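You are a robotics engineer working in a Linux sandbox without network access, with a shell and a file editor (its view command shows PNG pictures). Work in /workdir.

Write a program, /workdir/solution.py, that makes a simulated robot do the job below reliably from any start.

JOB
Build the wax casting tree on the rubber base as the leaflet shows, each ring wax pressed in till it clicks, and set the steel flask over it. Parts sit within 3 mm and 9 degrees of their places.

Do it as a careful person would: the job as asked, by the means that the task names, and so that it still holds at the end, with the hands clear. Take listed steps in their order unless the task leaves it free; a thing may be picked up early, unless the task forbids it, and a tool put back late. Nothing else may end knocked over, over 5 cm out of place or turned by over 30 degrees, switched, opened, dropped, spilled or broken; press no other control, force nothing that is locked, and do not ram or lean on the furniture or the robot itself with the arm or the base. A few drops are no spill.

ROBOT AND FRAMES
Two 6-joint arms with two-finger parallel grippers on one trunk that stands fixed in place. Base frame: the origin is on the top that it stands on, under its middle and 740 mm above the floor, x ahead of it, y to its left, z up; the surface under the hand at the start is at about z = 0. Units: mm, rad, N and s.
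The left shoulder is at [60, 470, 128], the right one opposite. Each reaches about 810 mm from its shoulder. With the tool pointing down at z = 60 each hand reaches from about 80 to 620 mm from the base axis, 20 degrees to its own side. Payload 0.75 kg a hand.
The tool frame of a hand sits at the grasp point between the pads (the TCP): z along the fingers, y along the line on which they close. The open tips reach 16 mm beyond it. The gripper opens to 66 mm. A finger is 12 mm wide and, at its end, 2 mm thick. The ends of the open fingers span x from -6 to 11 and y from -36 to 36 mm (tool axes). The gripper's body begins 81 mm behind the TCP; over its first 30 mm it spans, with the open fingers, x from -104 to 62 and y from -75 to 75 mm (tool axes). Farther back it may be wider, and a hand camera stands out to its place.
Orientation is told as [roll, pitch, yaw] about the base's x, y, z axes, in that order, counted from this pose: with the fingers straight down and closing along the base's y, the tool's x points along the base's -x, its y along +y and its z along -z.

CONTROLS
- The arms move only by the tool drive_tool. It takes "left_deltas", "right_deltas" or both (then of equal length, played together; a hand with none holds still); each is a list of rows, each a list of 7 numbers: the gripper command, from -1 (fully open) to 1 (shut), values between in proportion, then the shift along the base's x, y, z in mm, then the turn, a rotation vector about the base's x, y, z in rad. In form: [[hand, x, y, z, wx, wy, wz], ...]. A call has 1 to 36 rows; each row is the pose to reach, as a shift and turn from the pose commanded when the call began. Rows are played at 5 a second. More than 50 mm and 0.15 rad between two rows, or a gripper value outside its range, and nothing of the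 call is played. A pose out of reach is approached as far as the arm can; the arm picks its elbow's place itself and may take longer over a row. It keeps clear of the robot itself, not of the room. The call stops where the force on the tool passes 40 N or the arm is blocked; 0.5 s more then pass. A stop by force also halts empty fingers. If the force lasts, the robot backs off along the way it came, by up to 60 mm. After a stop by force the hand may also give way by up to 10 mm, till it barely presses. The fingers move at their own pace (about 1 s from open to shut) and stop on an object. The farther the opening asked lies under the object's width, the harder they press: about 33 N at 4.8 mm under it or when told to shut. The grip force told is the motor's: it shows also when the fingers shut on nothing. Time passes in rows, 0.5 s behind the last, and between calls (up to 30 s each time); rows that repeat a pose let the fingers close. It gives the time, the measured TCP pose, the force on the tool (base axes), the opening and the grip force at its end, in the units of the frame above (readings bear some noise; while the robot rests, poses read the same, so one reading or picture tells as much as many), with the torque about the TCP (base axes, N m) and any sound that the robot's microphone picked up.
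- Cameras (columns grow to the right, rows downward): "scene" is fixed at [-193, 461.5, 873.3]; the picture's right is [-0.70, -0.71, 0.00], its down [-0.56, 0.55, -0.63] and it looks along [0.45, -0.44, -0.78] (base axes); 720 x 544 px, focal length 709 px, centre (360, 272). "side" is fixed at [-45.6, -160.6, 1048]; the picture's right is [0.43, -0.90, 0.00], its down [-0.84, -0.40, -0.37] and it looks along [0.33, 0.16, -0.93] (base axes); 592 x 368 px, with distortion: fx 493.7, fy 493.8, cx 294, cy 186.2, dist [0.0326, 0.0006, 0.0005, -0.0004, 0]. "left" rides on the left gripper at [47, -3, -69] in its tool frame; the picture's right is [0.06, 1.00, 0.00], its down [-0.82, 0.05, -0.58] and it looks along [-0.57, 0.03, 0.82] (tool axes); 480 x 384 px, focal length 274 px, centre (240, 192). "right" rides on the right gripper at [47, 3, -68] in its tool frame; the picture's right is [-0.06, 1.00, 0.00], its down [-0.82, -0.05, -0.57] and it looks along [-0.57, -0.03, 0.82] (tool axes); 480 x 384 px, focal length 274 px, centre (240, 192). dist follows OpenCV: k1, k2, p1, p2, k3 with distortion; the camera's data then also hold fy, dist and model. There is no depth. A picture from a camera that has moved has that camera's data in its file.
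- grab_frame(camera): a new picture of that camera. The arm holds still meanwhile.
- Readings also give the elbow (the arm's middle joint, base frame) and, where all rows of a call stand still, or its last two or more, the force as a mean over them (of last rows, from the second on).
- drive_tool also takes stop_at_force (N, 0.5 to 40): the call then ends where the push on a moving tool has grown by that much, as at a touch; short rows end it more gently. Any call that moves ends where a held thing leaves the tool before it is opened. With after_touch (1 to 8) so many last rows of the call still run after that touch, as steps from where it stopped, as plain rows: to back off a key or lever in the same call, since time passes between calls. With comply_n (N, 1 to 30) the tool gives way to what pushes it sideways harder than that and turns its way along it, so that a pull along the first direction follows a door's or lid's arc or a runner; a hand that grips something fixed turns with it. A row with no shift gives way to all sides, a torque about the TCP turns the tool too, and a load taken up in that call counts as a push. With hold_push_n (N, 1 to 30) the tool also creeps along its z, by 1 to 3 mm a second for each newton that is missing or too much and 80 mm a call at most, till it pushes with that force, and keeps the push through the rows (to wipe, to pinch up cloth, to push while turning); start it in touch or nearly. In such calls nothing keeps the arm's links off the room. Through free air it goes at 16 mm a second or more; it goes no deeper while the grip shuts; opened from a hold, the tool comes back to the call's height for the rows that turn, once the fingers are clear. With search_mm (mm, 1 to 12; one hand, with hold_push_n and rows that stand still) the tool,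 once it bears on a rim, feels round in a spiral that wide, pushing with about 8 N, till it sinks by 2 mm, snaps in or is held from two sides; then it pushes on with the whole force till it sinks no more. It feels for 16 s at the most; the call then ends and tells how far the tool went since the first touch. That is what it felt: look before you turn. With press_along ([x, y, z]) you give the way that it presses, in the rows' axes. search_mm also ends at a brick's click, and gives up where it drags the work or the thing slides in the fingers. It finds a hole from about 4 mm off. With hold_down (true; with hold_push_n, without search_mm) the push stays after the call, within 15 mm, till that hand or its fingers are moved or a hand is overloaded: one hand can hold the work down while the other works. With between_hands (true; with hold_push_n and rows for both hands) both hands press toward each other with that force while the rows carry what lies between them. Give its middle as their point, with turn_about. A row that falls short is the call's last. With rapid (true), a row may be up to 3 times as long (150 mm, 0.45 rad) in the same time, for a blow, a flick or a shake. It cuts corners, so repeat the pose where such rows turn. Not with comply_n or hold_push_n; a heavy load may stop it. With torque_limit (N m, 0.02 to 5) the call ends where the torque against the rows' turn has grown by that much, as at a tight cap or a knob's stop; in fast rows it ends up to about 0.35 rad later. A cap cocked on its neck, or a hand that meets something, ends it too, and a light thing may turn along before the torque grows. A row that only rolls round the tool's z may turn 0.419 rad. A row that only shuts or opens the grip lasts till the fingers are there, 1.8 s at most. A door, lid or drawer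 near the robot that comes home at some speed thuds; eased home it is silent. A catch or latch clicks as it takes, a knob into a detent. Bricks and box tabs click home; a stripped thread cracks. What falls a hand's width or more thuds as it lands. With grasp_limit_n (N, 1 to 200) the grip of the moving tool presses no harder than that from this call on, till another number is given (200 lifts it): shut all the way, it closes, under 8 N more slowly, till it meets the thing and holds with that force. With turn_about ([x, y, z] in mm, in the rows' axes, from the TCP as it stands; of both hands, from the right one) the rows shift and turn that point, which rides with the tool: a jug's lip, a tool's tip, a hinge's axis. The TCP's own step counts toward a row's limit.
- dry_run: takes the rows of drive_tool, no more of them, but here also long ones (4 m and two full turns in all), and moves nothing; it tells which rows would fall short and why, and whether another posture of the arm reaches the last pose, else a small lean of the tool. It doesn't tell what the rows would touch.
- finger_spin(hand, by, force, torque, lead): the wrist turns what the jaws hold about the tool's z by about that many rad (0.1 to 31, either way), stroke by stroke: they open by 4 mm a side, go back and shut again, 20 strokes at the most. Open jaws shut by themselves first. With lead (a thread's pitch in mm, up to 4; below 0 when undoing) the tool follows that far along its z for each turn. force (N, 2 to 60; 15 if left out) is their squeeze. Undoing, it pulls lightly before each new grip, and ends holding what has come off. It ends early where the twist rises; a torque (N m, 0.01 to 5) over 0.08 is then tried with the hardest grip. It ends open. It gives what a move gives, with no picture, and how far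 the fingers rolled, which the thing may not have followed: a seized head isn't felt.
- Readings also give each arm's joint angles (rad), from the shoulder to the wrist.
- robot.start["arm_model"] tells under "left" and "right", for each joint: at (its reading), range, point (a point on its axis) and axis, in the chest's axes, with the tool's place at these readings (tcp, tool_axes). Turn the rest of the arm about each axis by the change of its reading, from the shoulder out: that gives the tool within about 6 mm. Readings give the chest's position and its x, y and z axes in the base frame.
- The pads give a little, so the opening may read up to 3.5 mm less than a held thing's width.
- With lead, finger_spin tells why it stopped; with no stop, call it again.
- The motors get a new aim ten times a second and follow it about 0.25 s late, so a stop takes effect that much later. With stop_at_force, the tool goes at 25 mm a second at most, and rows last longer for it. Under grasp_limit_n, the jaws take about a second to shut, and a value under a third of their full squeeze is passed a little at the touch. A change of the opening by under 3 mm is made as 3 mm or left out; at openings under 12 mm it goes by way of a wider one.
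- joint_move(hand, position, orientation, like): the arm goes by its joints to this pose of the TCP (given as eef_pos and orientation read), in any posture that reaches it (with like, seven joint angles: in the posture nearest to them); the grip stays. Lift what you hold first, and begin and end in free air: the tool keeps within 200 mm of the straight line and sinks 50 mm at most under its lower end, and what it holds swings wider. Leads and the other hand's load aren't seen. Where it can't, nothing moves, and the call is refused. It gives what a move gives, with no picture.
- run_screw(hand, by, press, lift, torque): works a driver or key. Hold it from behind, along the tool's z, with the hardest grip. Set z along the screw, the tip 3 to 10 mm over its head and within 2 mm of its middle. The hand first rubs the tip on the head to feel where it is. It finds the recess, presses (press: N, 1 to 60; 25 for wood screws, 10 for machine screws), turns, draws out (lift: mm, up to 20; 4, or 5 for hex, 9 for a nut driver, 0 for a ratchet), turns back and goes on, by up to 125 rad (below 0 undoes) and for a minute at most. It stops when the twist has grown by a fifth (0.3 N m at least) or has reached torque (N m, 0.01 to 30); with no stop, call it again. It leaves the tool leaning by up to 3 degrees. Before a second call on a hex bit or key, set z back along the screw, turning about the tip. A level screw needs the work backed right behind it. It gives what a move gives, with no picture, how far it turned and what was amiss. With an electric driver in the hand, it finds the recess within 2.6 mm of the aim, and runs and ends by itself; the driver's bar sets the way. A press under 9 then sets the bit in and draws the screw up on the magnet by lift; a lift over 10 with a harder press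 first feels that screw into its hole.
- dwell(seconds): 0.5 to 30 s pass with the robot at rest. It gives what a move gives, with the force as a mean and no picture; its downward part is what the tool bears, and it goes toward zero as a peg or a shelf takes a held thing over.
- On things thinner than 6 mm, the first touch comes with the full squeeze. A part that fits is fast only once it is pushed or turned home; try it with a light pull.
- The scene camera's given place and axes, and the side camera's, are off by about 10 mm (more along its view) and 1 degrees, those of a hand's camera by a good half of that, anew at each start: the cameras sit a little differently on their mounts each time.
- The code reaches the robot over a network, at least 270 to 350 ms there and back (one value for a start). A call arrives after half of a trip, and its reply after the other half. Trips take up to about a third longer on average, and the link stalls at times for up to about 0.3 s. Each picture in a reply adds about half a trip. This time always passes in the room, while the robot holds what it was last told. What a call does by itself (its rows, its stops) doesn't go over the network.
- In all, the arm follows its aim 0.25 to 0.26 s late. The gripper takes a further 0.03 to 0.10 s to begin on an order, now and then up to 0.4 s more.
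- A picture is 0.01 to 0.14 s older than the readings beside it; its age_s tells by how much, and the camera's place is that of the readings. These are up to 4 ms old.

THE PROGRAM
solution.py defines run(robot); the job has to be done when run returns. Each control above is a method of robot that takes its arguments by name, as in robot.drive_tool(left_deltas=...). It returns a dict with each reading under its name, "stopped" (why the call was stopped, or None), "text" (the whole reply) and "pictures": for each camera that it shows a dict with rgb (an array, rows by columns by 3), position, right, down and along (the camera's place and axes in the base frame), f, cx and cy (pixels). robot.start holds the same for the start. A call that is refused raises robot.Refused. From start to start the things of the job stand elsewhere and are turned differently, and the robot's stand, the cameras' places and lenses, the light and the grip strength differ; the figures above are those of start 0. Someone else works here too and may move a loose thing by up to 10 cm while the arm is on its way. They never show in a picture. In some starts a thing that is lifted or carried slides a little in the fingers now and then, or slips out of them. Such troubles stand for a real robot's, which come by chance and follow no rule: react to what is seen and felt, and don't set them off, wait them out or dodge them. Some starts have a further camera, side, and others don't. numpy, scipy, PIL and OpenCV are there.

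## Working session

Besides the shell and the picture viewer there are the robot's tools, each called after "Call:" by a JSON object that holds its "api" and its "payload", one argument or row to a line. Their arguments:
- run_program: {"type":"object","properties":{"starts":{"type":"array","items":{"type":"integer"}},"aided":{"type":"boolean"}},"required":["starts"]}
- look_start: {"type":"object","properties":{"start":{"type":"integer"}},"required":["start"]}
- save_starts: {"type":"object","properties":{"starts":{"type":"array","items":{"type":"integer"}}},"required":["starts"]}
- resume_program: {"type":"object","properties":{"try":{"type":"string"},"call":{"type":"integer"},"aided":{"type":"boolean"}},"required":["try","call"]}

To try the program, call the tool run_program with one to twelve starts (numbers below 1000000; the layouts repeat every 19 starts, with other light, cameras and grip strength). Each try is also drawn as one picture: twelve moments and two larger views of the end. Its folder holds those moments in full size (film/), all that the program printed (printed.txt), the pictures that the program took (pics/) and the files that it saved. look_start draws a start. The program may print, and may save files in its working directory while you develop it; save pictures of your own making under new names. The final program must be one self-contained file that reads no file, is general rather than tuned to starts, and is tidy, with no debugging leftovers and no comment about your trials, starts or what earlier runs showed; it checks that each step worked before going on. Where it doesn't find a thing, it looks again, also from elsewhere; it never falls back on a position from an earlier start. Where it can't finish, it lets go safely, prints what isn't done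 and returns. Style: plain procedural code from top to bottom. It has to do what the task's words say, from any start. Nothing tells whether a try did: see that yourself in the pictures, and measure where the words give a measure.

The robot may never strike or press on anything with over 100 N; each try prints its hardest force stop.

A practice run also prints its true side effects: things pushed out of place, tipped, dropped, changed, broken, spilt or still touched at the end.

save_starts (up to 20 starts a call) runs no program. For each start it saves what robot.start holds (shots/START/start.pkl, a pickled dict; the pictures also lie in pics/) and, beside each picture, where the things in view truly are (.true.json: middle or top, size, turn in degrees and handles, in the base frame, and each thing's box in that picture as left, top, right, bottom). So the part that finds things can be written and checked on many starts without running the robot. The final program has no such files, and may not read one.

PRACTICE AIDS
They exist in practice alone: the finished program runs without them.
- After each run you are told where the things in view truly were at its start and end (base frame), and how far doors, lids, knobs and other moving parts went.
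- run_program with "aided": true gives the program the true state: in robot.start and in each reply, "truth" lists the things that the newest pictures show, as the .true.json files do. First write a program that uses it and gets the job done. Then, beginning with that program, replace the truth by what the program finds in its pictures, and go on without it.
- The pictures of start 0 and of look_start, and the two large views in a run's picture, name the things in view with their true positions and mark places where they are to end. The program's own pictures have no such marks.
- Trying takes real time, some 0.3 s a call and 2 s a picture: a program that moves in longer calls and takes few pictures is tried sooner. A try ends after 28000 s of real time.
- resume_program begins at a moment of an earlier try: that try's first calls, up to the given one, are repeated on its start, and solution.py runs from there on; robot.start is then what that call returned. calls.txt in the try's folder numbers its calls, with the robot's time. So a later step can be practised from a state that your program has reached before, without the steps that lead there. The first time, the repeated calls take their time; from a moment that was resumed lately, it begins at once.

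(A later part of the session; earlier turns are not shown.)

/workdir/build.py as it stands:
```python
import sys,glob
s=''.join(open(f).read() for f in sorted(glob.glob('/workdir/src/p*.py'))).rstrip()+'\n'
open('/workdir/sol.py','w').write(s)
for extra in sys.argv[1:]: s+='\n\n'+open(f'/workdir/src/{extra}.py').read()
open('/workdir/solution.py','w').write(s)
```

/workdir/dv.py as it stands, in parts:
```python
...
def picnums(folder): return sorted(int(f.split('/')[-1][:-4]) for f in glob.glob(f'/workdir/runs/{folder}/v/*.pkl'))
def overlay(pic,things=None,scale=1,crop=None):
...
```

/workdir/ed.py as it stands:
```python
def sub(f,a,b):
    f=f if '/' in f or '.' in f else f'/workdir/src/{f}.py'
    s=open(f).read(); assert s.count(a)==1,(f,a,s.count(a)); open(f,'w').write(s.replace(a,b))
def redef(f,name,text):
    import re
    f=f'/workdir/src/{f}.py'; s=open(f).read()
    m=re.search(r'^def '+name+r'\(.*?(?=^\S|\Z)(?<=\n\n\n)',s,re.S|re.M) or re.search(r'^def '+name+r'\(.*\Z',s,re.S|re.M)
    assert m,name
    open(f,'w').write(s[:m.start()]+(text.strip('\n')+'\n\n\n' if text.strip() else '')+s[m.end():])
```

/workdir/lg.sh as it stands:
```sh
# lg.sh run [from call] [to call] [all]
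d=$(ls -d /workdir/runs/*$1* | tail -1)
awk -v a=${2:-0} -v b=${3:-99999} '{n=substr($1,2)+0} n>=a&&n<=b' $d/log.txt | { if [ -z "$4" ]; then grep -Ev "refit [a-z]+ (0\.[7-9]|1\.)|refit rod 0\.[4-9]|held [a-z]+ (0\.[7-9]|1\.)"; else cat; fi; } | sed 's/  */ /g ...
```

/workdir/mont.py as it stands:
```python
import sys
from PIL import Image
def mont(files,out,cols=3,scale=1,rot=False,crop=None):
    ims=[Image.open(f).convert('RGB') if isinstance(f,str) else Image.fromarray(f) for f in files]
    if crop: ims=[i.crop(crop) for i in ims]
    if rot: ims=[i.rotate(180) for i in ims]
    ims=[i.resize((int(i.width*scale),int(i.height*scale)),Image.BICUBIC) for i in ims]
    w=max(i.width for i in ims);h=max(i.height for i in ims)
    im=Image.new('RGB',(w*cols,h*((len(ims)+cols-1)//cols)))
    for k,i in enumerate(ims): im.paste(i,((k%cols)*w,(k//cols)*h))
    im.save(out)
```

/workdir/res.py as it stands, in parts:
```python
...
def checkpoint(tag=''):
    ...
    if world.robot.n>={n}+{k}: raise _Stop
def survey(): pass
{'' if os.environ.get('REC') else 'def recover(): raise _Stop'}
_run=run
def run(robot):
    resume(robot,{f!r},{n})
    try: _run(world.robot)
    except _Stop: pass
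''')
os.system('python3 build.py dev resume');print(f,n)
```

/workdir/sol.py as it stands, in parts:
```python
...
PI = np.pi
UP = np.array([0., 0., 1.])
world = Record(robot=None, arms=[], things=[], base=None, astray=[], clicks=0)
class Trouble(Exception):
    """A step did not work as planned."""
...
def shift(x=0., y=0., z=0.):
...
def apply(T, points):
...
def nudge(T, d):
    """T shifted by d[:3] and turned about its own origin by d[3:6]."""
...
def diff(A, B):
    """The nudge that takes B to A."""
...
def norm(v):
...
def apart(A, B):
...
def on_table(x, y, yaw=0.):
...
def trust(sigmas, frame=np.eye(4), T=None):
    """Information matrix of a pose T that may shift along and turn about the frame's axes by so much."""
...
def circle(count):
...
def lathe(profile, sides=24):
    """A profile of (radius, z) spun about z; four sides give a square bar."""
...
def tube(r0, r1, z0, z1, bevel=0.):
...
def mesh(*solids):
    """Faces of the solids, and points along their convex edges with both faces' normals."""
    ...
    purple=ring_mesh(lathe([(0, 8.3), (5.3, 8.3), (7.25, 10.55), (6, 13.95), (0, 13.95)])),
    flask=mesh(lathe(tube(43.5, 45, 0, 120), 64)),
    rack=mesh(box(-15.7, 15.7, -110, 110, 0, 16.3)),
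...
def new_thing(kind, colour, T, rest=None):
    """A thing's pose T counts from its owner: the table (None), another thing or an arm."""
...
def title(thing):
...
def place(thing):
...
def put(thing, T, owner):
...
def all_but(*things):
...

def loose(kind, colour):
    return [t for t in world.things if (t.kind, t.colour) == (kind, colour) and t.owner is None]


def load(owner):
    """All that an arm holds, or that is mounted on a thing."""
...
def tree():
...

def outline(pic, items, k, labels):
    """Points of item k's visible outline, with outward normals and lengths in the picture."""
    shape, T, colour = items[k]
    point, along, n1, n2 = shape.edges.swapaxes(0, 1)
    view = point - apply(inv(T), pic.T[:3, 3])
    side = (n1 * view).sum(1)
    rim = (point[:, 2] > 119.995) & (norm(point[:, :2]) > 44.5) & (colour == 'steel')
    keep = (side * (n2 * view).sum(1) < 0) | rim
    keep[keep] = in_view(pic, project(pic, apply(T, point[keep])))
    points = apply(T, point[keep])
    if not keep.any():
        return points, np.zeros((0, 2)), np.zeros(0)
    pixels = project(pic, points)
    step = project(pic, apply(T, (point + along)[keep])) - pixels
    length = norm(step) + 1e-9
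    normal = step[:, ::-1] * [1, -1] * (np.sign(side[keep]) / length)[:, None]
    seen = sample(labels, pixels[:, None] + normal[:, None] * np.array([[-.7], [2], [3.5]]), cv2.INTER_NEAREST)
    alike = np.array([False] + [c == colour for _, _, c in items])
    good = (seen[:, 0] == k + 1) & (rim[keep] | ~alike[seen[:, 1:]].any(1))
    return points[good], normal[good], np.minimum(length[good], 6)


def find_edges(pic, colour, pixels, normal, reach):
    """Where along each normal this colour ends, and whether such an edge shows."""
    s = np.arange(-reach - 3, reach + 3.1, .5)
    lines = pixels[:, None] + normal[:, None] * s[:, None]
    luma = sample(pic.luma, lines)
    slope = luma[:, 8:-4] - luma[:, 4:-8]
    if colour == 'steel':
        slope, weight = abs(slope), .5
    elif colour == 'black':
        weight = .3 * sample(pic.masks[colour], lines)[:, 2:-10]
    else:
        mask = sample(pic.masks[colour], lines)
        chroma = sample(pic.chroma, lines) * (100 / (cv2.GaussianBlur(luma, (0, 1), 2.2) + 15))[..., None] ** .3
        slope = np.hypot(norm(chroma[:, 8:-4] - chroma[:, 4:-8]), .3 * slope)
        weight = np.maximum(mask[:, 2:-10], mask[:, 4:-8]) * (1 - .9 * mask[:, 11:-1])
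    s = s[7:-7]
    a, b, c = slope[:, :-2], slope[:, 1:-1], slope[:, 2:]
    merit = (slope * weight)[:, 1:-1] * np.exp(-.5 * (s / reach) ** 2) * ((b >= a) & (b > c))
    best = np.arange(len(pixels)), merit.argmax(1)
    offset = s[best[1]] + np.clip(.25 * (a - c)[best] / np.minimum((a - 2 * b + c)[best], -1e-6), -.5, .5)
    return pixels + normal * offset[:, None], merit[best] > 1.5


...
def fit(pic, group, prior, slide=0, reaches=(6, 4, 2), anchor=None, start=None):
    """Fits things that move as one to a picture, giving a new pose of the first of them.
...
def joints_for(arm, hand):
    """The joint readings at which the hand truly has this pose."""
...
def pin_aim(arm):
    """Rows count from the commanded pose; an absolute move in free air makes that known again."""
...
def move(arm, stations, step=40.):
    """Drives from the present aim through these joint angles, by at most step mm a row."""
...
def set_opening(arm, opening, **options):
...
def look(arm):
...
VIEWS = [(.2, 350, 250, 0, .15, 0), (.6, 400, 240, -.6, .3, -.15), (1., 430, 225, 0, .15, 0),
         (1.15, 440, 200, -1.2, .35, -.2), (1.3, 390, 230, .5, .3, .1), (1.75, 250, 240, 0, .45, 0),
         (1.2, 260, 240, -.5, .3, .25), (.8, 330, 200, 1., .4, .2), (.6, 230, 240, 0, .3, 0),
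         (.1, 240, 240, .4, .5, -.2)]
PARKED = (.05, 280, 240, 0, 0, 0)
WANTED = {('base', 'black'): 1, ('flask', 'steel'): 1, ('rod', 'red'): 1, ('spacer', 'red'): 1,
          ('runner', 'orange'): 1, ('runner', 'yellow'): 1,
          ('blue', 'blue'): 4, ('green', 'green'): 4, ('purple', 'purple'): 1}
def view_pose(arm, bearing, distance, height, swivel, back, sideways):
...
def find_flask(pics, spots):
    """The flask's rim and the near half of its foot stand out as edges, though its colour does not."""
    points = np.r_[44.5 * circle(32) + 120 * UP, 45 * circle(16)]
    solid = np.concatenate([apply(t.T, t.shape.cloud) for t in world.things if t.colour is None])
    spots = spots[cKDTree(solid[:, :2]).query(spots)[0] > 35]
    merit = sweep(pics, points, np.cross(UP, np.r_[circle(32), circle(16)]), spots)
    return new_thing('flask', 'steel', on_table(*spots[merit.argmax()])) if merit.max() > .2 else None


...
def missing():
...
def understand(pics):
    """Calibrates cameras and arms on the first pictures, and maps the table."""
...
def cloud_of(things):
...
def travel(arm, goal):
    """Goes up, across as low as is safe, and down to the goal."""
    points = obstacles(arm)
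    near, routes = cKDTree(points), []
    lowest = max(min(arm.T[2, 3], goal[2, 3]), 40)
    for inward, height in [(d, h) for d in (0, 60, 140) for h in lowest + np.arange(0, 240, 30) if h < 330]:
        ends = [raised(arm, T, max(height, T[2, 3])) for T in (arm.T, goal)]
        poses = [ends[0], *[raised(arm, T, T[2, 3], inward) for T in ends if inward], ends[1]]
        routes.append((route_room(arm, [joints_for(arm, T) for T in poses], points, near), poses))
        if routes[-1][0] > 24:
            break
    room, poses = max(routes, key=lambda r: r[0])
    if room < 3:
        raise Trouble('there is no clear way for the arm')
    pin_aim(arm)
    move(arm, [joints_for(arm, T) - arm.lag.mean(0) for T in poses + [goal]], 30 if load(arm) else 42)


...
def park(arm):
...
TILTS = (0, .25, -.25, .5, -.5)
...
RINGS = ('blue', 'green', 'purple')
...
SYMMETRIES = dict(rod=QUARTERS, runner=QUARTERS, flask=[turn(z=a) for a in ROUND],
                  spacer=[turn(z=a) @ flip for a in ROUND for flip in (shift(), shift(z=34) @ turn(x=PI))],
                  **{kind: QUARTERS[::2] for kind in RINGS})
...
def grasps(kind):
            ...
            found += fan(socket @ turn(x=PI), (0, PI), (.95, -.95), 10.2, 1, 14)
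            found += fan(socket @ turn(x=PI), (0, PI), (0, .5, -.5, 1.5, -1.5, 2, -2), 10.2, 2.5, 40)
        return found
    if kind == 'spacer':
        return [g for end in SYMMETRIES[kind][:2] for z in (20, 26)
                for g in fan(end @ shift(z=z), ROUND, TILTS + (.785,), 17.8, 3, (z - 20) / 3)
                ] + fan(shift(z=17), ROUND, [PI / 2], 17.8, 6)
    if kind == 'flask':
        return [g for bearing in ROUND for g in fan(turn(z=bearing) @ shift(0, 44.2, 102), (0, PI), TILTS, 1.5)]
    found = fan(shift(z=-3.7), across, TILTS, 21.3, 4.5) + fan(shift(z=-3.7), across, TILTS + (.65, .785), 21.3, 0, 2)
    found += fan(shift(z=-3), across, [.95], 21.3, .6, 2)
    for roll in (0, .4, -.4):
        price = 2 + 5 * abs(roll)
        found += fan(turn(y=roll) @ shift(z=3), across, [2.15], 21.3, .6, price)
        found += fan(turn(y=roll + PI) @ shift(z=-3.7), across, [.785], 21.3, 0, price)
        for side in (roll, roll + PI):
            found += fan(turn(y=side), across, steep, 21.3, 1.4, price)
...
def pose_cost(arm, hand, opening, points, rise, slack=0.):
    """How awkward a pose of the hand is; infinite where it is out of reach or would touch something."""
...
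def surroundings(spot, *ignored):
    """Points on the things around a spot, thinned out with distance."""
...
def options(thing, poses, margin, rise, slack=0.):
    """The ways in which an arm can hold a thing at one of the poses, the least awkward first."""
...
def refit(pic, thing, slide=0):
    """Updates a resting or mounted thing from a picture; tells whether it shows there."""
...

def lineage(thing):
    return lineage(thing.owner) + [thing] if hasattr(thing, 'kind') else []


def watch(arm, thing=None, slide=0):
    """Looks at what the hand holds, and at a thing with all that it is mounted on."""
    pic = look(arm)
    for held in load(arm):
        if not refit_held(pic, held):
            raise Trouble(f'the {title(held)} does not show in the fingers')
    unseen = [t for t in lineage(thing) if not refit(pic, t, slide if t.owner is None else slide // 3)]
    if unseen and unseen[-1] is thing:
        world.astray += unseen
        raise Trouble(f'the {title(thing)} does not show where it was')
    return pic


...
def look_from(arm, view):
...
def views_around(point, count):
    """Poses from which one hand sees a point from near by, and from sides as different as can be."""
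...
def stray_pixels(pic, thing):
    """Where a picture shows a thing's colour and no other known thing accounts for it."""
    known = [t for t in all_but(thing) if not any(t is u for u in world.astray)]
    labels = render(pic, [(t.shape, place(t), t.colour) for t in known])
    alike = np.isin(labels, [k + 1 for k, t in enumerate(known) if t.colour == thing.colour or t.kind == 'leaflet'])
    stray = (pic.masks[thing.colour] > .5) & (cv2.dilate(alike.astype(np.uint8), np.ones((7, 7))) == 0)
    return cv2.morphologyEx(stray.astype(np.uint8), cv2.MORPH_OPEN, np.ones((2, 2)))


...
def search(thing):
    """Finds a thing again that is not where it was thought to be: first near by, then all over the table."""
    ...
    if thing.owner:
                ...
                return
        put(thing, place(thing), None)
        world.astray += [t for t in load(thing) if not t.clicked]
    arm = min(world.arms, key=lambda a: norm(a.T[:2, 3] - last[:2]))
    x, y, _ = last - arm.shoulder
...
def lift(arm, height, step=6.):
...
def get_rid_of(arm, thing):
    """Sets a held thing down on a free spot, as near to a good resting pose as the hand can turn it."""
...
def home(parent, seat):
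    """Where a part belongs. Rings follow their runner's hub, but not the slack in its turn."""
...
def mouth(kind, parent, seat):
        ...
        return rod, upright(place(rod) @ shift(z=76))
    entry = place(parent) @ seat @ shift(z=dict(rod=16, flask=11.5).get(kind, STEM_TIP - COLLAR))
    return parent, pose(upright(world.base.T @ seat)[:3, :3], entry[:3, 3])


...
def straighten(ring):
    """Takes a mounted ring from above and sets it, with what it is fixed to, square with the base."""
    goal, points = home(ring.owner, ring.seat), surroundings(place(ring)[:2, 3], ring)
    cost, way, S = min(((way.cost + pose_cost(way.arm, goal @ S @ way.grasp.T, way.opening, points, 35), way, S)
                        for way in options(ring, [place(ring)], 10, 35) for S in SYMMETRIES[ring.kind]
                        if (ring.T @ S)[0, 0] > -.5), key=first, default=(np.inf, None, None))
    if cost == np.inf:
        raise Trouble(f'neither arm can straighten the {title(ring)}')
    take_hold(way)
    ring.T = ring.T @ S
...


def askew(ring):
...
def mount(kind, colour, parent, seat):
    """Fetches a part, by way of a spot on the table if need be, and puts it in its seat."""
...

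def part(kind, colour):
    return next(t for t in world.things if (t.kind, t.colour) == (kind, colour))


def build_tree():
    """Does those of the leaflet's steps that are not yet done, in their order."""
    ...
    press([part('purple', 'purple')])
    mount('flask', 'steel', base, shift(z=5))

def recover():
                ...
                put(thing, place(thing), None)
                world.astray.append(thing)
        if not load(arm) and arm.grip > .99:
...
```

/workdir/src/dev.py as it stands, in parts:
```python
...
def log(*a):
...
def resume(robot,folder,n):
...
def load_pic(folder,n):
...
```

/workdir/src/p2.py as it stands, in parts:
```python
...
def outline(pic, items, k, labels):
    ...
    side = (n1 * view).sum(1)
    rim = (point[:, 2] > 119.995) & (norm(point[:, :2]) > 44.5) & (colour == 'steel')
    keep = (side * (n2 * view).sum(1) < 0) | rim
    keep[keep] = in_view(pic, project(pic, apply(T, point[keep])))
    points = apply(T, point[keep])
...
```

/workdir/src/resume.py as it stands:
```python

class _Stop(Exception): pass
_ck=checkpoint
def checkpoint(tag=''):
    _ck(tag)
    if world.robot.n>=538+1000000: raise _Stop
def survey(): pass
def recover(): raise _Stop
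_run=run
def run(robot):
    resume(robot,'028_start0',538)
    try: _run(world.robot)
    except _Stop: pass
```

```bash
cd /workdir && tail -12 runs/035*/replies.txt | cut -c1-130; grep -h gripped runs/02[5-8]*/log.txt | sed 's/  */ /g' | cut -c1-70
```

```text
#555 t1011.5 drive {'left_deltas': 29} [224.0, 15.0, 148.9] F[6.5, -16.1, 1.1] o26.7 g0.2 
#556 t1014.0 drive {'left_deltas': 2} [223.0, 15.0, 149.2] F[5.7, -12.6, 1.1] o3.5 g0.0 
#558 t1017.5 drive {'left_deltas': 2} [222.9, 15.0, 149.4] F[-0.9, 2.0, -0.5] o23.5 g0.2 
#559 t1023.2 drive {'left_deltas': 23} [225.2, 24.5, 156.3] F[5.9, -16.2, 1.9] o23.5 g0.1 
#561 t1025.9 drive {'left_deltas': 6} [225.0, 24.7, 140.3] F[6.2, -14.5, 1.7] o23.5 g0.1 
#563 t1028.6 drive {'left_deltas': 6} [224.7, 25.2, 123.7] F[2.0, -2.4, 4.2] o23.5 g0.1 
#564 t1030.0 drive {'left_deltas': 3} [226.1, 25.6, 123.0] F[0.7, -2.7, 3.7] o23.5 g0.0 
#566 t1032.1 drive {'left_deltas': 3} [224.5, 24.1, 118.5] F[5.0, -13.7, 1.5] o23.5 g0.0 
#567 t1033.5 drive {'left_deltas': 3} [224.6, 25.1, 118.1] F[5.2, -15.4, 0.5] o23.5 g0.1 
#568 t1035.0 drive {'left_deltas': 3} [224.8, 27.5, 116.2] F[3.9, -10.0, -0.6] o23.5 g0.1 
#569 t1037.0 drive {'left_deltas': 2, 'grasp_limit_n': 7} [225.7, 28.9, 116.2] F[0.8, -3.4, 0.2] o13.3 g6.2 
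#570 t1038.3 drive {'left_deltas': 2, 'grasp_limit_n': 12} [226.1, 29.2, 116.5] F[3.2, -8.7, 0.0] o13.2 g9.3 
#124 gripped blue 21.0 7.4 [ 0.32 -0.24 -0.23 -0. -0.05 -0.16]
#150 gripped blue 6.4 27.6 [ 0.58 0.49 -0.04 -0.03 -0.06 -0.01]
#173 gripped blue 6.6 16.4 [ 0.31 -1.24 -0.39 0.21 0.1 -0.12]
#198 gripped blue 21.0 7.1 [-0.12 -0.87 -0.31 0.01 0.11 0.03]
#265 gripped spacer 17.6 8.5 [ 0.82 -0.79 -2.12 0.27 0.15 -0.07]
#295 gripped runner 16.2 33.0 [-0.32 0.26 0.15 -0.08 -0.06 0.01]
#368 gripped runner 15.8 33.2 [-1.39 0.79 -0.82 -0.31 -0.03 0.11]
#487 gripped runner 16.2 32.8 [ 0.16 -0.2 -0.07 0.02 0.06 -0.18]
#295 gripped runner 22.5 32.5 [-0.66 0.73 -0.67 0.04 -0.11 0.01]
#322 gripped green 21.1 5.7 [0.46 0.24 0.23 0.04 0.41 0. ]
#350 gripped green 21.0 7.4 [-0.55 -0.31 0.98 0.17 -0.45 0.03]
#374 gripped green 21.0 7.8 [ 0.37 -0.48 0.01 0.16 0.09 -0.18]
#393 gripped green 21.1 4.6 [ 0.07 0.95 0.48 -0.1 0.01 -0.13]
#418 gripped green 19.7 8.0 [ 0.52 0.5 -0.17 -0.1 0.02 -0.3 ]
#441 gripped green 21.3 4.8 [ 0.07 0.16 0.26 -0.31 -0.03 0.05]
#483 gripped green 9.5 7.0 [-0.5 -0.36 -0.19 -0.21 0.05 -0.33]
#517 gripped purple 21.3 4.7 [ 0.69 0.51 -0.2 -0.02 -0.03 -0.05]
#536 gripped purple 21.6 7.7 [ 0.25 -0.35 -0.35 0.17 0.22 -0.07]
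```

```bash
cd /workdir && cat > /tmp/e.py <<'E'
from ed import *
sub('p8','''    goal, points = home(ring.owner, ring.seat), surroundings(place(ring)[:2, 3], ring)
    cost, way, S = min(((way.cost + pose_cost(way.arm, goal @ S @ way.grasp.T, way.opening, points, 35), way, S)
                        for way in options(ring, [place(ring)], 10, 35) for S in SYMMETRIES[ring.kind]
                        if (ring.T @ S)[0, 0] > -.5), key=first, default=(np.inf, None, None))
    if cost == np.inf:
        raise Trouble(f'neither arm can straighten the {title(ring)}')
''','''    goal, points, found = home(ring.owner, ring.seat), surroundings(place(ring)[:2, 3], ring), []
    for way in options(ring, [place(ring)], 10, 35, .5):
        for S in SYMMETRIES[ring.kind]:
            twist = diff(goal @ S, place(ring))
            hands = [nudge(place(ring), twist * share) @ way.grasp.T for share in (0, .5, 1)]
            if abs(twist[5]) < 2.1 and np.ptp([joints_for(way.arm, hand) for hand in hands], axis=0).max() < 2.4:
                costs = [pose_cost(way.arm, hand, way.opening - 5, points, 35, .5) for hand in hands]
                found.append((way.cost + max(costs) + abs(twist[5]), way, S))
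    cost, way, S = min(found, key=first, default=(np.inf, None, None))
    if cost == np.inf:
        raise Trouble(f'neither arm can straighten the {title(ring)}')
''')
E
./py /tmp/e.py && python3 res.py 028 538
```

```text
028_start0 538
```

Call:
{"api": "resume_program", "payload": {
  "try": "028_start0",
  "call": 538,
  "aided": true
}}

```text
start 0: the program ran to its end; ended at 1144 s after 92 calls; force stops 0; side effects: none; picture: runs/036_start0/film.png
truly, at the start (base frame, mm): rubber sprue base middle [222.0, 23.0, 11.0], turned -16.0 degrees; red sprue rod middle [360.0, 120.0, 42.0], turned -90.0 degrees; orange wax runner middle [100.0, 189.0, 6.0], turned 65.0 degrees; red wax spacer middle [405.0, -145.0, 17.0], turned 177.0 degrees; yellow wax runner middle [442.0, 409.0, 6.0], turned -158.0 degrees; steel casting flask middle [372.0, -364.0, 60.0], turned -162.0 degrees; blue ring wax middle [270.0, 310.0, 25.0], turned 0.0 degrees; blue ring wax middle [270.0, 270.0, 25.0], turned 0.0 degrees; blue ring wax middle [270.0, 230.0, 25.0], turned 0.0 degrees; blue ring wax middle [270.0, 190.0, 25.0], turned 0.0 degrees; green ring wax middle [247.0, -87.0, 4.0], turned 140.0 degrees; green ring wax middle [416.0, -50.0, 4.0], turned -109.0 degrees; green ring wax middle [116.0, -90.0, 4.0], turned 36.0 degrees; green ring wax middle [407.0, 3.0, 4.0], turned -64.0 degrees; purple ring wax middle [311.0, -221.0, 5.0], turned -68.0 degrees; casting leaflet middle [586.0, 73.0, 133.0], turned -84.0 degrees
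truly, at the end (base frame, mm): rubber sprue base middle [222.0, 21.0, 11.0], turned -15.0 degrees; red sprue rod middle [222.0, 21.0, 44.0], turned 76.0 degrees; orange wax runner middle [222.0, 21.0, 28.0], turned -15.0 degrees; red wax spacer middle [222.0, 21.0, 51.0], turned -157.0 degrees; yellow wax runner middle [222.0, 21.0, 74.0], turned 167.0 degrees; steel casting flask middle [222.0, 21.0, 66.0], turned -118.0 degrees; blue ring wax middle [229.0, 48.0, 43.0], turned -16.0 degrees; blue ring wax middle [249.0, 14.0, 43.0], turned -14.0 degrees; blue ring wax middle [196.0, 28.0, 43.0], turned 164.0 degrees; blue ring wax middle [215.0, -5.0, 43.0], turned -16.0 degrees; green ring wax middle [229.0, 48.0, 89.0], turned -5.0 degrees; green ring wax middle [216.0, -6.0, 89.0], turned -15.0 degrees; green ring wax middle [244.0, -3.0, 22.0], turned 23.0 degrees; green ring wax middle [196.0, 28.0, 89.0], turned -11.0 degrees; purple ring wax middle [222.0, 21.0, 93.0], turned -13.0 degrees
```

```bash
cd /workdir && ./lg.sh 036
```

```text
#538 CHECKPOINT survey real 0s sim 0s
#538 SEAT 0 12 -0.04
#550 slid? 0.61 0.67 2.3
#550 held purple 0.61 250 [2.09 -0.01 0.62 -0.01 -1.13 0.59]
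#550 PECK purple [0.19 -1.15 -5.55 0.36 1.54 0.43] [0.4 1.2 6.3]
#553 CHECKPOINT mounted real 41s sim 1001s
#556 ASKEW? purple [0.08 -0.48 0.32 0.68 0.96 84.64] 84.63792539216018
#569 gripped purple 13.4 5.0 [-0.71 0.79 0.89 -0. -0. -0.2 ]
#571 STRAIGHTEN [1.42 -0.07 -0. -0. -0. -80.58]
#573 STRAIGHTEN [1.47 -0.72 -0. 0. 0. -6.33]
#575 STRAIGHTEN [-0.28 -0.6 -0. 0. 0. -0.98]
#580 ASKEW? purple [0.38 0.11 0.29 0.56 -0.11 0.72] 0.7170086270935848
#585 PRESS [0.35 -0.94 1.69 -0.43 -0.18 0.02] [1.2 -2. 10. ] None
#586 PRESS [0.48 -1.58 0.48 -0.63 -0.25 0.02] [1.61 -4.9 13.04] snap
#589 ASKEW? purple [0.15 0.13 0.09 0.3 0.32 0.45] 0.45215012618010475
#589 PLAN flask right 1 None [226.08 22.98 4.52] 1.5 [-0. -0. -1.] [0. 0. 1.]
#597 refit flask 0.69 1162 [-0.03 0.08 1.04 0.1 0.1 -0.36] [1.04 0.1 0.1 -0.36]
#606 gripped flask 2.7 32.5 [-2.05 1.95 3.54 0.53 -0.25 0.26]
#608 slid? 0.80 0.71 30.2
#608 CHECKPOINT picked real 142s sim 1104s
#610 slid? 0.82 0.70 32.2
#614 slid? 0.83 0.69 32.9
#618 slid? 0.81 0.72 32.3
#620 slid? 0.82 0.74 33.1
#622 slid? 0.81 0.71 32.2
#626 slid? 0.79 0.67 30.0
#626 PECK flask [0.12 -0.27 -10.94 0.11 -0.22 0.04] [0.5 -0.7 -1.1]
#629 CHECKPOINT mounted real 179s sim 1139s
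```

```bash
cd /workdir; ./lg.sh 036 590 999 all | grep -v slid; python3 show.py 036 $(ls runs/036*/v | sed 's/.pkl//' | sort -n | awk '$1>590' | sed -n '1p;3p;5p;7p;9p;11p' | paste -sd,) 1 0 3
```

```text
#593 refit flask 0.76 1073 [1.77 -2.7 -4.57 0.91 0.68 -0.79] [-4.57 0.91 0.68 -0.79]
#595 refit flask 0.79 1257 [0.72 -0.77 0.09 -0.39 -0.32 -0.69] [0.09 -0.39 -0.32 -0.69]
#597 refit flask 0.69 1162 [-0.03 0.08 1.04 0.1 0.1 -0.36] [1.04 0.1 0.1 -0.36]
#606 gripped flask 2.7 32.5 [-2.05 1.95 3.54 0.53 -0.25 0.26]
#608 held flask 0.80 1141 [-0.26 -2.26 -4.58 1.15 -0.57 -0.54]
#608 CHECKPOINT picked real 142s sim 1104s
#610 held flask 0.82 1122 [-0.2 -2.43 -4.72 1.19 -0.55 -0.53]
#610 refit base 0.96 166 [-0.04 0.18 -0.4 -0.01 0.04 0. ] [-0.88 0.01 0.04 -0. ]
#614 held flask 0.83 1149 [-0.17 -2.49 -4.75 1.23 -0.55 -0.7 ]
#614 refit base 0.87 166 [0.02 -0.12 -0.26 0.02 -0. -0. ] [-0.26 0.02 0.04 0. ]
#618 held flask 0.81 1124 [-0.18 -2.49 -4.71 1.22 -0.54 -0.59]
#618 refit base 0.95 182 [0.21 -0.11 -0.24 -0.01 -0. 0. ] [-0.24 0.02 0.04 0. ]
#620 held flask 0.82 1065 [-0.12 -2.47 -4.78 1.2 -0.51 -0.67]
#620 refit base 0.96 213 [0.03 -0.36 -0.2 -0.01 -0.01 0. ] [-0.2 0.01 0.04 0. ]
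#622 held flask 0.81 1070 [-0.06 -2.45 -4.71 1.2 -0.49 -0.79]
#622 refit base 0.98 154 [0.26 0.33 0.01 -0. -0.05 -0. ] [0.01 0.01 -0.01 0. ]
#626 held flask 0.79 968 [-0.1 -1.6 -4.87 0.76 -0.51 -0.78]
#626 refit base 0.99 171 [-0.11 -0.43 -0.03 -0.01 0.02 0. ] [-0.03 0. 0.01 0. ]
#626 PECK flask [0.12 -0.27 -10.94 0.11 -0.22 0.04] [0.5 -0.7 -1.1]
#629 refit base 0.97 156 [-0.28 -0.08 1.03 0. 0.03 0. ] [-0.57 0.01 0.04 0. ]
#629 refit flask 0.79 932 [-0.68 -0.84 -4.3 -0.05 1.06 0. ] [-4.3 -0.05 1.06 0. ]
#629 CHECKPOINT mounted real 179s sim 1139s
```

View /workdir/pics/m.png

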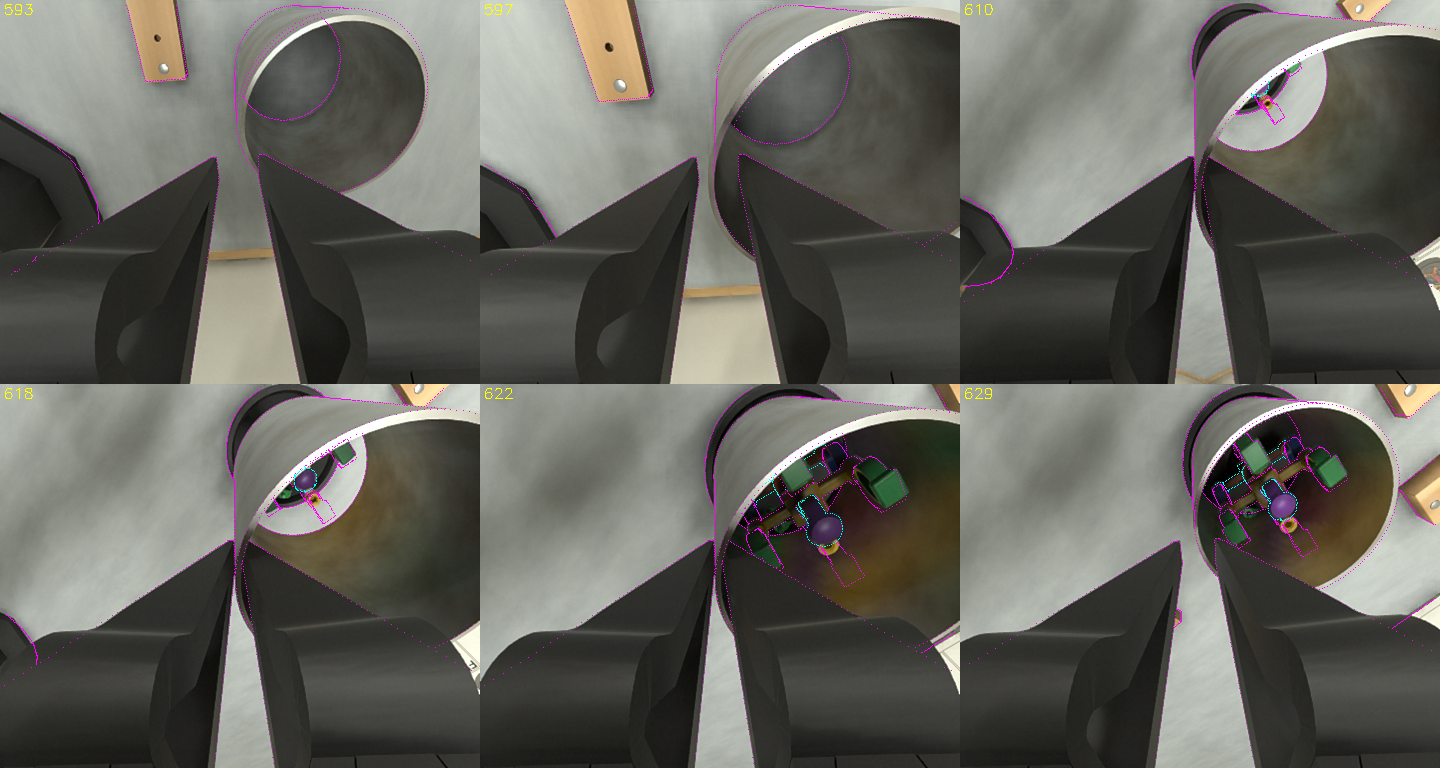

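```bash
cd /workdir && cat > /tmp/a.py <<'E'
from dv import *
import dv
dv.log=lambda *a:0
src=open('sol.py').read();i=src.index('def outline');exec(src[i:src.index('def find_edges')].replace('> 44.5','> 43.3'),vars(dv))
f='036_start0';data=[]
for n in [k for k in picnums(f) if k>590]:
    pic=load_pic(f,n);p=part('flask','steel');data.append((pic,p,list(world.things),place(p)))
print([t['size'] for t in pic.truth if 'flask' in t['name']])
def cost(x,show=False):
    sh=mesh(lathe(tube(x[0],x[1],0,120),64));c=[];z=[]
    for pic,p,th,T0 in data:
        world.things=th;p.shape=sh
        r=dv.fit(pic,[p],trust([8,8,8,.1,.1,1e-4]),0,(14,8,5,3,2));put(p,r.T,p.owner);c.append(r.score)
        tr=[t for t in pic.truth if 'flask' in t['name']][0];z.append(r.T[2,3]+60-tr['centre'][2])
        if show: print(pic.n,f'{r.score:.2f}',apply(r.T,[0,0,60])-tr['centre'],np.degrees(r.T[:2,2]),tr.get('tilt'))
    return np.mean(c).round(3),np.mean(z).round(1)
for ro in (44,44.5,45):
    print(ro,[(ri,*map(float,cost((ri,ro)))) for ri in (41,41.5,42,42.5,43)])
cost((42,44.5),True)
E
./py /tmp/a.py
```

```text
[[90.0, 90.0, 120.0]]
44 [(41, 0.678, -1.9), (41.5, 0.682, -1.9), (42, 0.69, -1.9), (42.5, 0.7, -2.2), (43, 0.73, -2.1)]
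44.5 [(41, 0.695, -2.9), (41.5, 0.691, -2.8), (42, 0.689, -2.8), (42.5, 0.706, -3.1), (43, 0.714, -3.0)]
45 [(41, 0.693, -3.7), (41.5, 0.702, -3.3), (42, 0.696, -3.5), (42.5, 0.697, -3.7), (43, 0.732, -3.8)]
593 0.76 [ 6.2  -0.63 -4.88] [0.28 0.5 ] 0
595 0.81 [ 5.63 -0.28 -3.48] [0.24 0.26] 0
597 0.66 [ 6.31  0.59 -2.28] [-0.34 -0.7 ] 0
608 0.55 [ 4.94  1.58 -1.87] [ 0.1  -1.04] 1
610 0.60 [ 2.8   1.96 -2.47] [ 0.18 -0.95] 0
614 0.65 [ 3.66  2.18 -2.67] [ 0.72 -0.4 ] 0
618 0.69 [3.37 1.76 0.33] [ 0.65 -0.68] 0
620 0.71 [ 3.15  0.54 -2.85] [ 0.59 -0.37] 0
622 0.67 [ 3.85  1.17 -2.27] [0.99 0.  ] 1
626 0.65 [ 4.08  0.52 -2.27] [ 0.29 -1.02] 0
629 0.82 [ 4.72  0.62 -5.71] [0.91 0.64] 0
```

```bash
cd /workdir && cat > /tmp/a.py <<'E'
from dv import *
import dv
ims=[]
for n in (595,610):
    pic=load_pic('036_start0',n);p=part('flask','steel')
    (refit_held if p.owner else refit)(pic,p)
    ims.append(overlay(pic,[p],2.7)[:720,540:])
mont(ims,'pics/m.png',2)
E
./py /tmp/a.py
```

```text
refit flask 0.79 1257 [ 0.72 -0.77  0.09 -0.39 -0.32 -0.69] [ 0.09 -0.39 -0.32 -0.69]
slid? 0.82 0.70 32.2
held flask 0.82 1122 [-0.2  -2.43 -4.72  1.19 -0.55 -0.53]
```

View /workdir/pics/m.png

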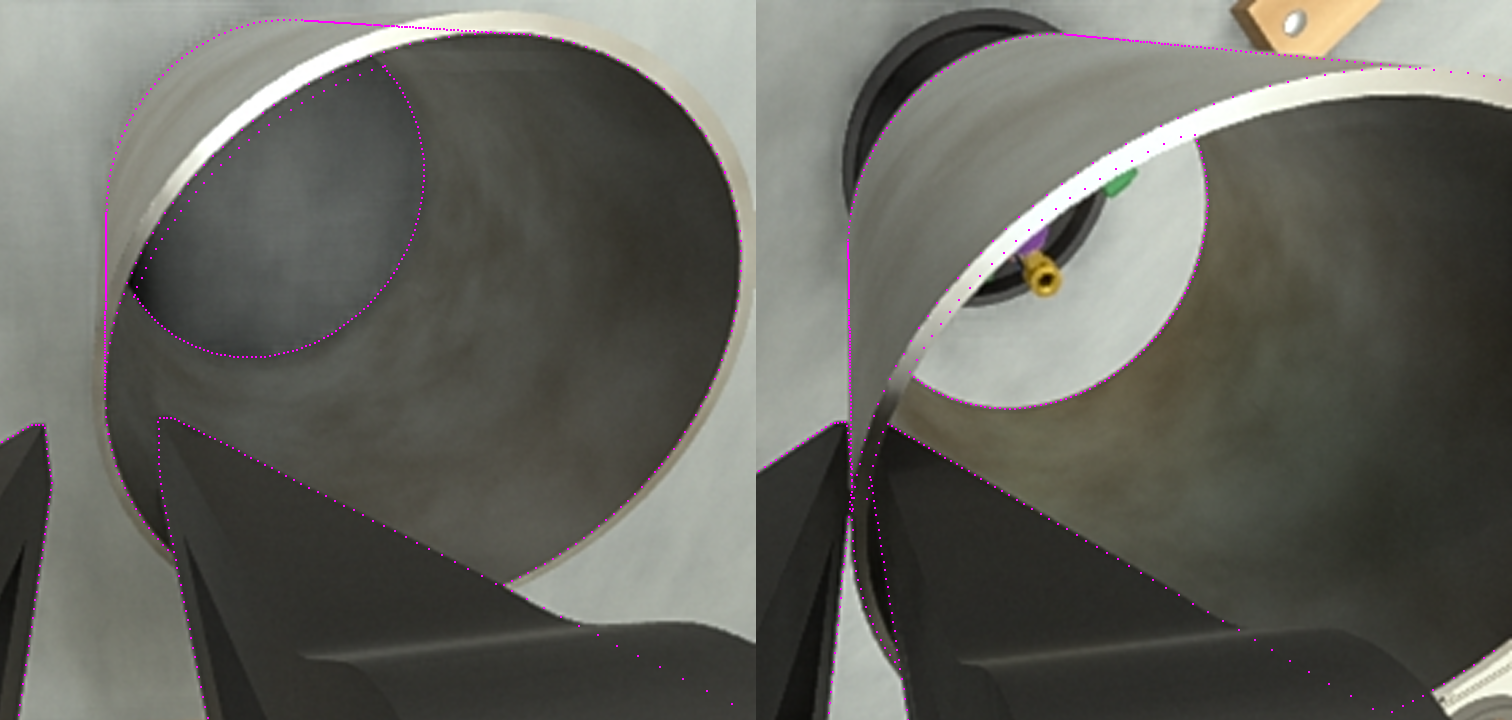

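```bash
cd /workdir && cat > /tmp/e.py <<'E'
from ed import *
sub('p2','''    rim = (point[:, 2] > 119.995) & (norm(point[:, :2]) > 44.5) & (colour == 'steel')
    keep = (side * (n2 * view).sum(1) < 0) | rim
''','''    top = (point[:, 2] > 119.9) & (colour == 'steel')
    rim = top & (norm(point[:, :2]) < 43.5)  # of the flask's rim, the inner edge shows best
    keep = (side * (n2 * view).sum(1) < 0) & ~top | rim
''')
sub('p1','tube(43.5, 45, 0, 120)','tube(42, 45, 0, 120)')
sub('p6',"shift(0, 44.2, 102), (0, PI), TILTS, 1.5)","shift(0, 43.5, 102), (0, PI), TILTS, 3.)")
sub('p4',"44.5 * circle(32)","43 * circle(32)")
E
./py /tmp/e.py; python3 build.py; cat > /tmp/a.py <<'E'
from dv import *
import dv
dv.log=lambda *a:0
f='036_start0';data=[]
for n in [k for k in picnums(f) if k>590]:
    pic=load_pic(f,n);p=part('flask','steel');data.append((pic,p,list(world.things),place(p)))
def cost(x,show=False):
    sh=mesh(lathe(tube(x[0],x[1],0,120),64));c=[];z=[]
    for pic,p,th,T0 in data:
        world.things=th;p.shape=sh
        r=dv.fit(pic,[p],trust([8,8,8,.1,.1,1e-4]),0,(14,8,5,3,2));put(p,r.T,p.owner);c.append(r.score)
        tr=[t for t in pic.truth if 'flask' in t['name']][0];z.append(r.T[2,3]+60-tr['centre'][2])
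        if show: print(pic.n,f'{r.score:.2f}',apply(r.T,[0,0,60])-tr['centre'],np.degrees(r.T[:2,2]),tr.get('tilt'))
    return np.mean(c).round(3),np.mean(z).round(1)
for ro in (44.8,45,45.3):
    print(ro,[(ri,*map(float,cost((ri,ro)))) for ri in (41.5,42,42.3,42.6,43)])
cost((42,45),True)
E
./py /tmp/a.py
```

```text
44.8 [(41.5, 0.782, 1.4), (42, 0.826, 0.3), (42.3, 0.867, -0.3), (42.6, 0.938, -0.7), (43, 0.945, -1.2)]
45 [(41.5, 0.783, 1.5), (42, 0.819, 0.3), (42.3, 0.831, -0.3), (42.6, 0.886, -0.9), (43, 0.944, -1.4)]
45.3 [(41.5, 0.761, 1.3), (42, 0.804, 0.2), (42.3, 0.815, -0.3), (42.6, 0.83, -1.0), (43, 0.907, -1.7)]
593 0.85 [4.3  2.32 1.9 ] [-0.25  0.42] 0
595 0.90 [3.98 2.43 1.69] [-0.23  0.22] 0
597 0.83 [4.25 2.19 1.82] [-0.27  0.45] 0
608 0.76 [4.64 2.52 0.58] [0.72 0.18] 1
610 0.77 [ 1.81  2.37 -0.02] [-0.34  0.37] 0
614 0.80 [ 2.8   2.77 -0.52] [-0.36  0.57] 0
618 0.79 [ 2.79  2.47 -0.23] [-0.4   0.16] 0
620 0.79 [ 2.23  1.17 -0.59] [-0.62  0.43] 0
622 0.80 [ 2.95  1.8  -0.37] [-0.26  0.72] 1
626 0.79 [ 3.22  0.95 -0.12] [-0.66  0.13] 0
629 0.92 [ 2.91  1.4  -0.58] [-0.58  0.37] 0
```

```bash
cd /workdir && cat > /tmp/e.py <<'E'
from ed import *
sub('p1','tube(42, 45, 0, 120)','tube(42.8, 44.9, 0, 120)')
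sub('p2','< 43.5)','< 44)')
sub('p6',"shift(0, 43.5, 102), (0, PI), TILTS, 3.)","shift(0, 43.7, 102), (0, PI), TILTS, 2.7)")
sub('p5','''    lowest = max(min(arm.T[2, 3], goal[2, 3]), 40)
''','''    lowest = max(min(arm.T[2, 3], goal[2, 3]), 55)
    if apart(arm.T, goal) > 80:  # high enough for tall things, wherever someone may have put them
        line = np.linspace(arm.T[:2, 3], goal[:2, 3])
        hanging = arm.T[2, 3] - cloud_of(load(arm))[:, 2].min() if load(arm) else 0
        lowest = max([lowest] + [cloud_of([t])[:, 2].max() + hanging + 20 for t in world.things
                                 if t.rest and norm(line - t.T[:2, 3]).min() < t.shape.radius + 170])
''')
sub('p5',"for h in lowest + np.arange(0, 240, 30) if h < 330]","for h in np.arange(min(lowest, 300), 330, 30)]")
sub('p4',"new_thing('flask', 'steel', on_table(*spots[merit.argmax()]))","new_thing('flask', 'steel', on_table(*spots[merit.argmax()]), 'upright')")
sub('p7',"        world.astray += unseen\n","        mark_astray(*unseen)\n")
sub('p7',"        world.astray += [t for t in load(thing) if not t.clicked]\n","        mark_astray(*[t for t in load(thing) if not t.clicked])\n")
sub('p7','''def lineage(''','''def mark_astray(*things):
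    world.astray += [t for t in things if not any(t is u for u in world.astray)]


def lineage(''')
sub('p7',"known = [t for t in all_but(thing) if not any(t is u for u in world.astray)]","known = all_but(thing, *world.astray)")
sub('p8',"world.astray.append(thing)","mark_astray(thing)")
redef('p4','survey','''def survey():
    """Both hands look the table over from above. What they miss is marked to be searched for."""
    for arm in world.arms:
        pin_aim(arm)
        move(arm, [joints_for(arm, view_pose(arm, *PARKED))])
    pics = []
    for arm in world.arms:
        for view in VIEWS:
            move(arm, [joints_for(arm, view_pose(arm, *view))] * 2)
            pics.append(look(arm))
        move(arm, [joints_for(arm, view_pose(arm, *PARKED))])
    understand(pics)
    middle = np.mean([t.T[:2, 3] for t in world.things], 0)
    world.astray = [new_thing(*key, on_table(*middle)) for key, count in missing().items() for _ in range(count)]
    world.things += world.astray
    world.base = part('base', 'black')
    checkpoint('survey')
''')
redef('p8','part','')
sub('p1','''def loose(''','''def part(kind, colour):
    return next(t for t in world.things if (t.kind, t.colour) == (kind, colour))


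def loose(''')
sub('p8','''def build_tree():''','''def check_tree():
    """Looks the tree over from three sides: every ring has to show in its seat, and the top has to stand square."""
    unseen = [t for t in tree() if t.kind in RINGS]
    for view in views_around(apply(world.base.T, 70 * UP), 3):
        pic = look_from(*view)
        seen = [t for t in tree() if refit(pic, t, 6)]
        unseen = [t for t in unseen if not any(t is u for u in seen)]
    if unseen:
        mark_astray(*unseen)
        raise Trouble(f'a {title(unseen[0])} does not show in its seat')
    crooked = [ring for ring in load(part('runner', 'yellow')) if askew(ring)]
    if len(crooked) > 1:
        straighten(crooked[0])


def build_tree():''')
sub('p8','''    mount('flask', 'steel', base, shift(z=5))''','''    if part('flask', 'steel').owner is None:
        check_tree()
    mount('flask', 'steel', base, shift(z=6))''')
sub('p8',"dict(rod=16, flask=11.5)","dict(rod=16, flask=10.5)")
redef('p8','recover','''def free_hands():
    """Notes what has left the fingers, lets go of what they hold in vain, and draws the hands up."""
    for arm in world.arms:
        for thing in load(arm)[:1]:
            if arm.opening < max(thing.width - 3, 1.2) or 'left the tool' in str(arm.reply['stopped']):
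                put(thing, place(thing), None)
                mark_astray(thing)
        if not load(arm) and arm.grip > .99:
            set_opening(arm, arm.opening + 12)
        if arm.T[2, 3] < 130:
            lift(arm, 30)


def recover():
    """Finds again whatever has gone astray; if nothing has, a held part is set down to be taken anew."""
    free_hands()
    for arm in world.arms:
        if load(arm) and not world.astray:
            get_rid_of(arm, load(arm)[0])
    while world.astray:
        search(world.astray[0])
        del world.astray[0]


def progress():
    return sum(t.clicked + (t.seat is not None) for t in world.things)


def clear_hands():
    for arm in world.arms * 2:
        try:
            free_hands()
            for thing in load(arm)[:1]:
                get_rid_of(arm, thing)
            park(arm)
        except Trouble as trouble:
            print(f'Setback: {trouble}.')
''')
redef('p8','run','''def run(robot):
    world.robot = robot
    world.arms = [new_arm(name, robot.start) for name in ('left', 'right')]
    setbacks, done = [], False
    while not done and len(setbacks) < 40 and setbacks.count(progress()) < 8:
        try:
            if world.base is None:
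                survey()
            recover()
            build_tree()
            done = True
        except Trouble as trouble:
            print(f'Setback: {trouble}.')
            log('SETBACK', trouble)
            checkpoint('setback')
            setbacks.append(progress())
    clear_hands()
    if done:
        print('The tree is built, every ring has clicked, and the flask stands over it.')
    else:
        for (kind, colour), count in list(WANTED.items())[1:]:
            count -= sum((t.kind, t.colour) == (kind, colour) and hasattr(t.owner, 'kind')
                         and (t.clicked or kind not in RINGS) for t in world.things)
            if count:
                print(f'Not done: {count} x {title(Record(kind=kind, colour=colour))} not seated.')
''')
s=open('res.py').read()
a=s.index("def survey(): pass");b=s.index("''')")
s=s[:a]+'''_rec=recover;_first=[1]
def recover():
    if _first and not {bool(os.environ.get('REC'))}: return _first.pop()
    if not {bool(os.environ.get('REC') or os.environ.get('GO'))}: raise _Stop
    _rec()
new_arm=lambda name,start:[a for a in world.arms if a.name==name][0]
_run=run
def run(robot):
    resume(robot,{f!r},{n})
    try: _run(world.robot)
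    except _Stop: pass
'''+s[b:]
open('res.py','w').write(s)
E
./py /tmp/e.py; python3 build.py dev full
```

```text
(no output)
```

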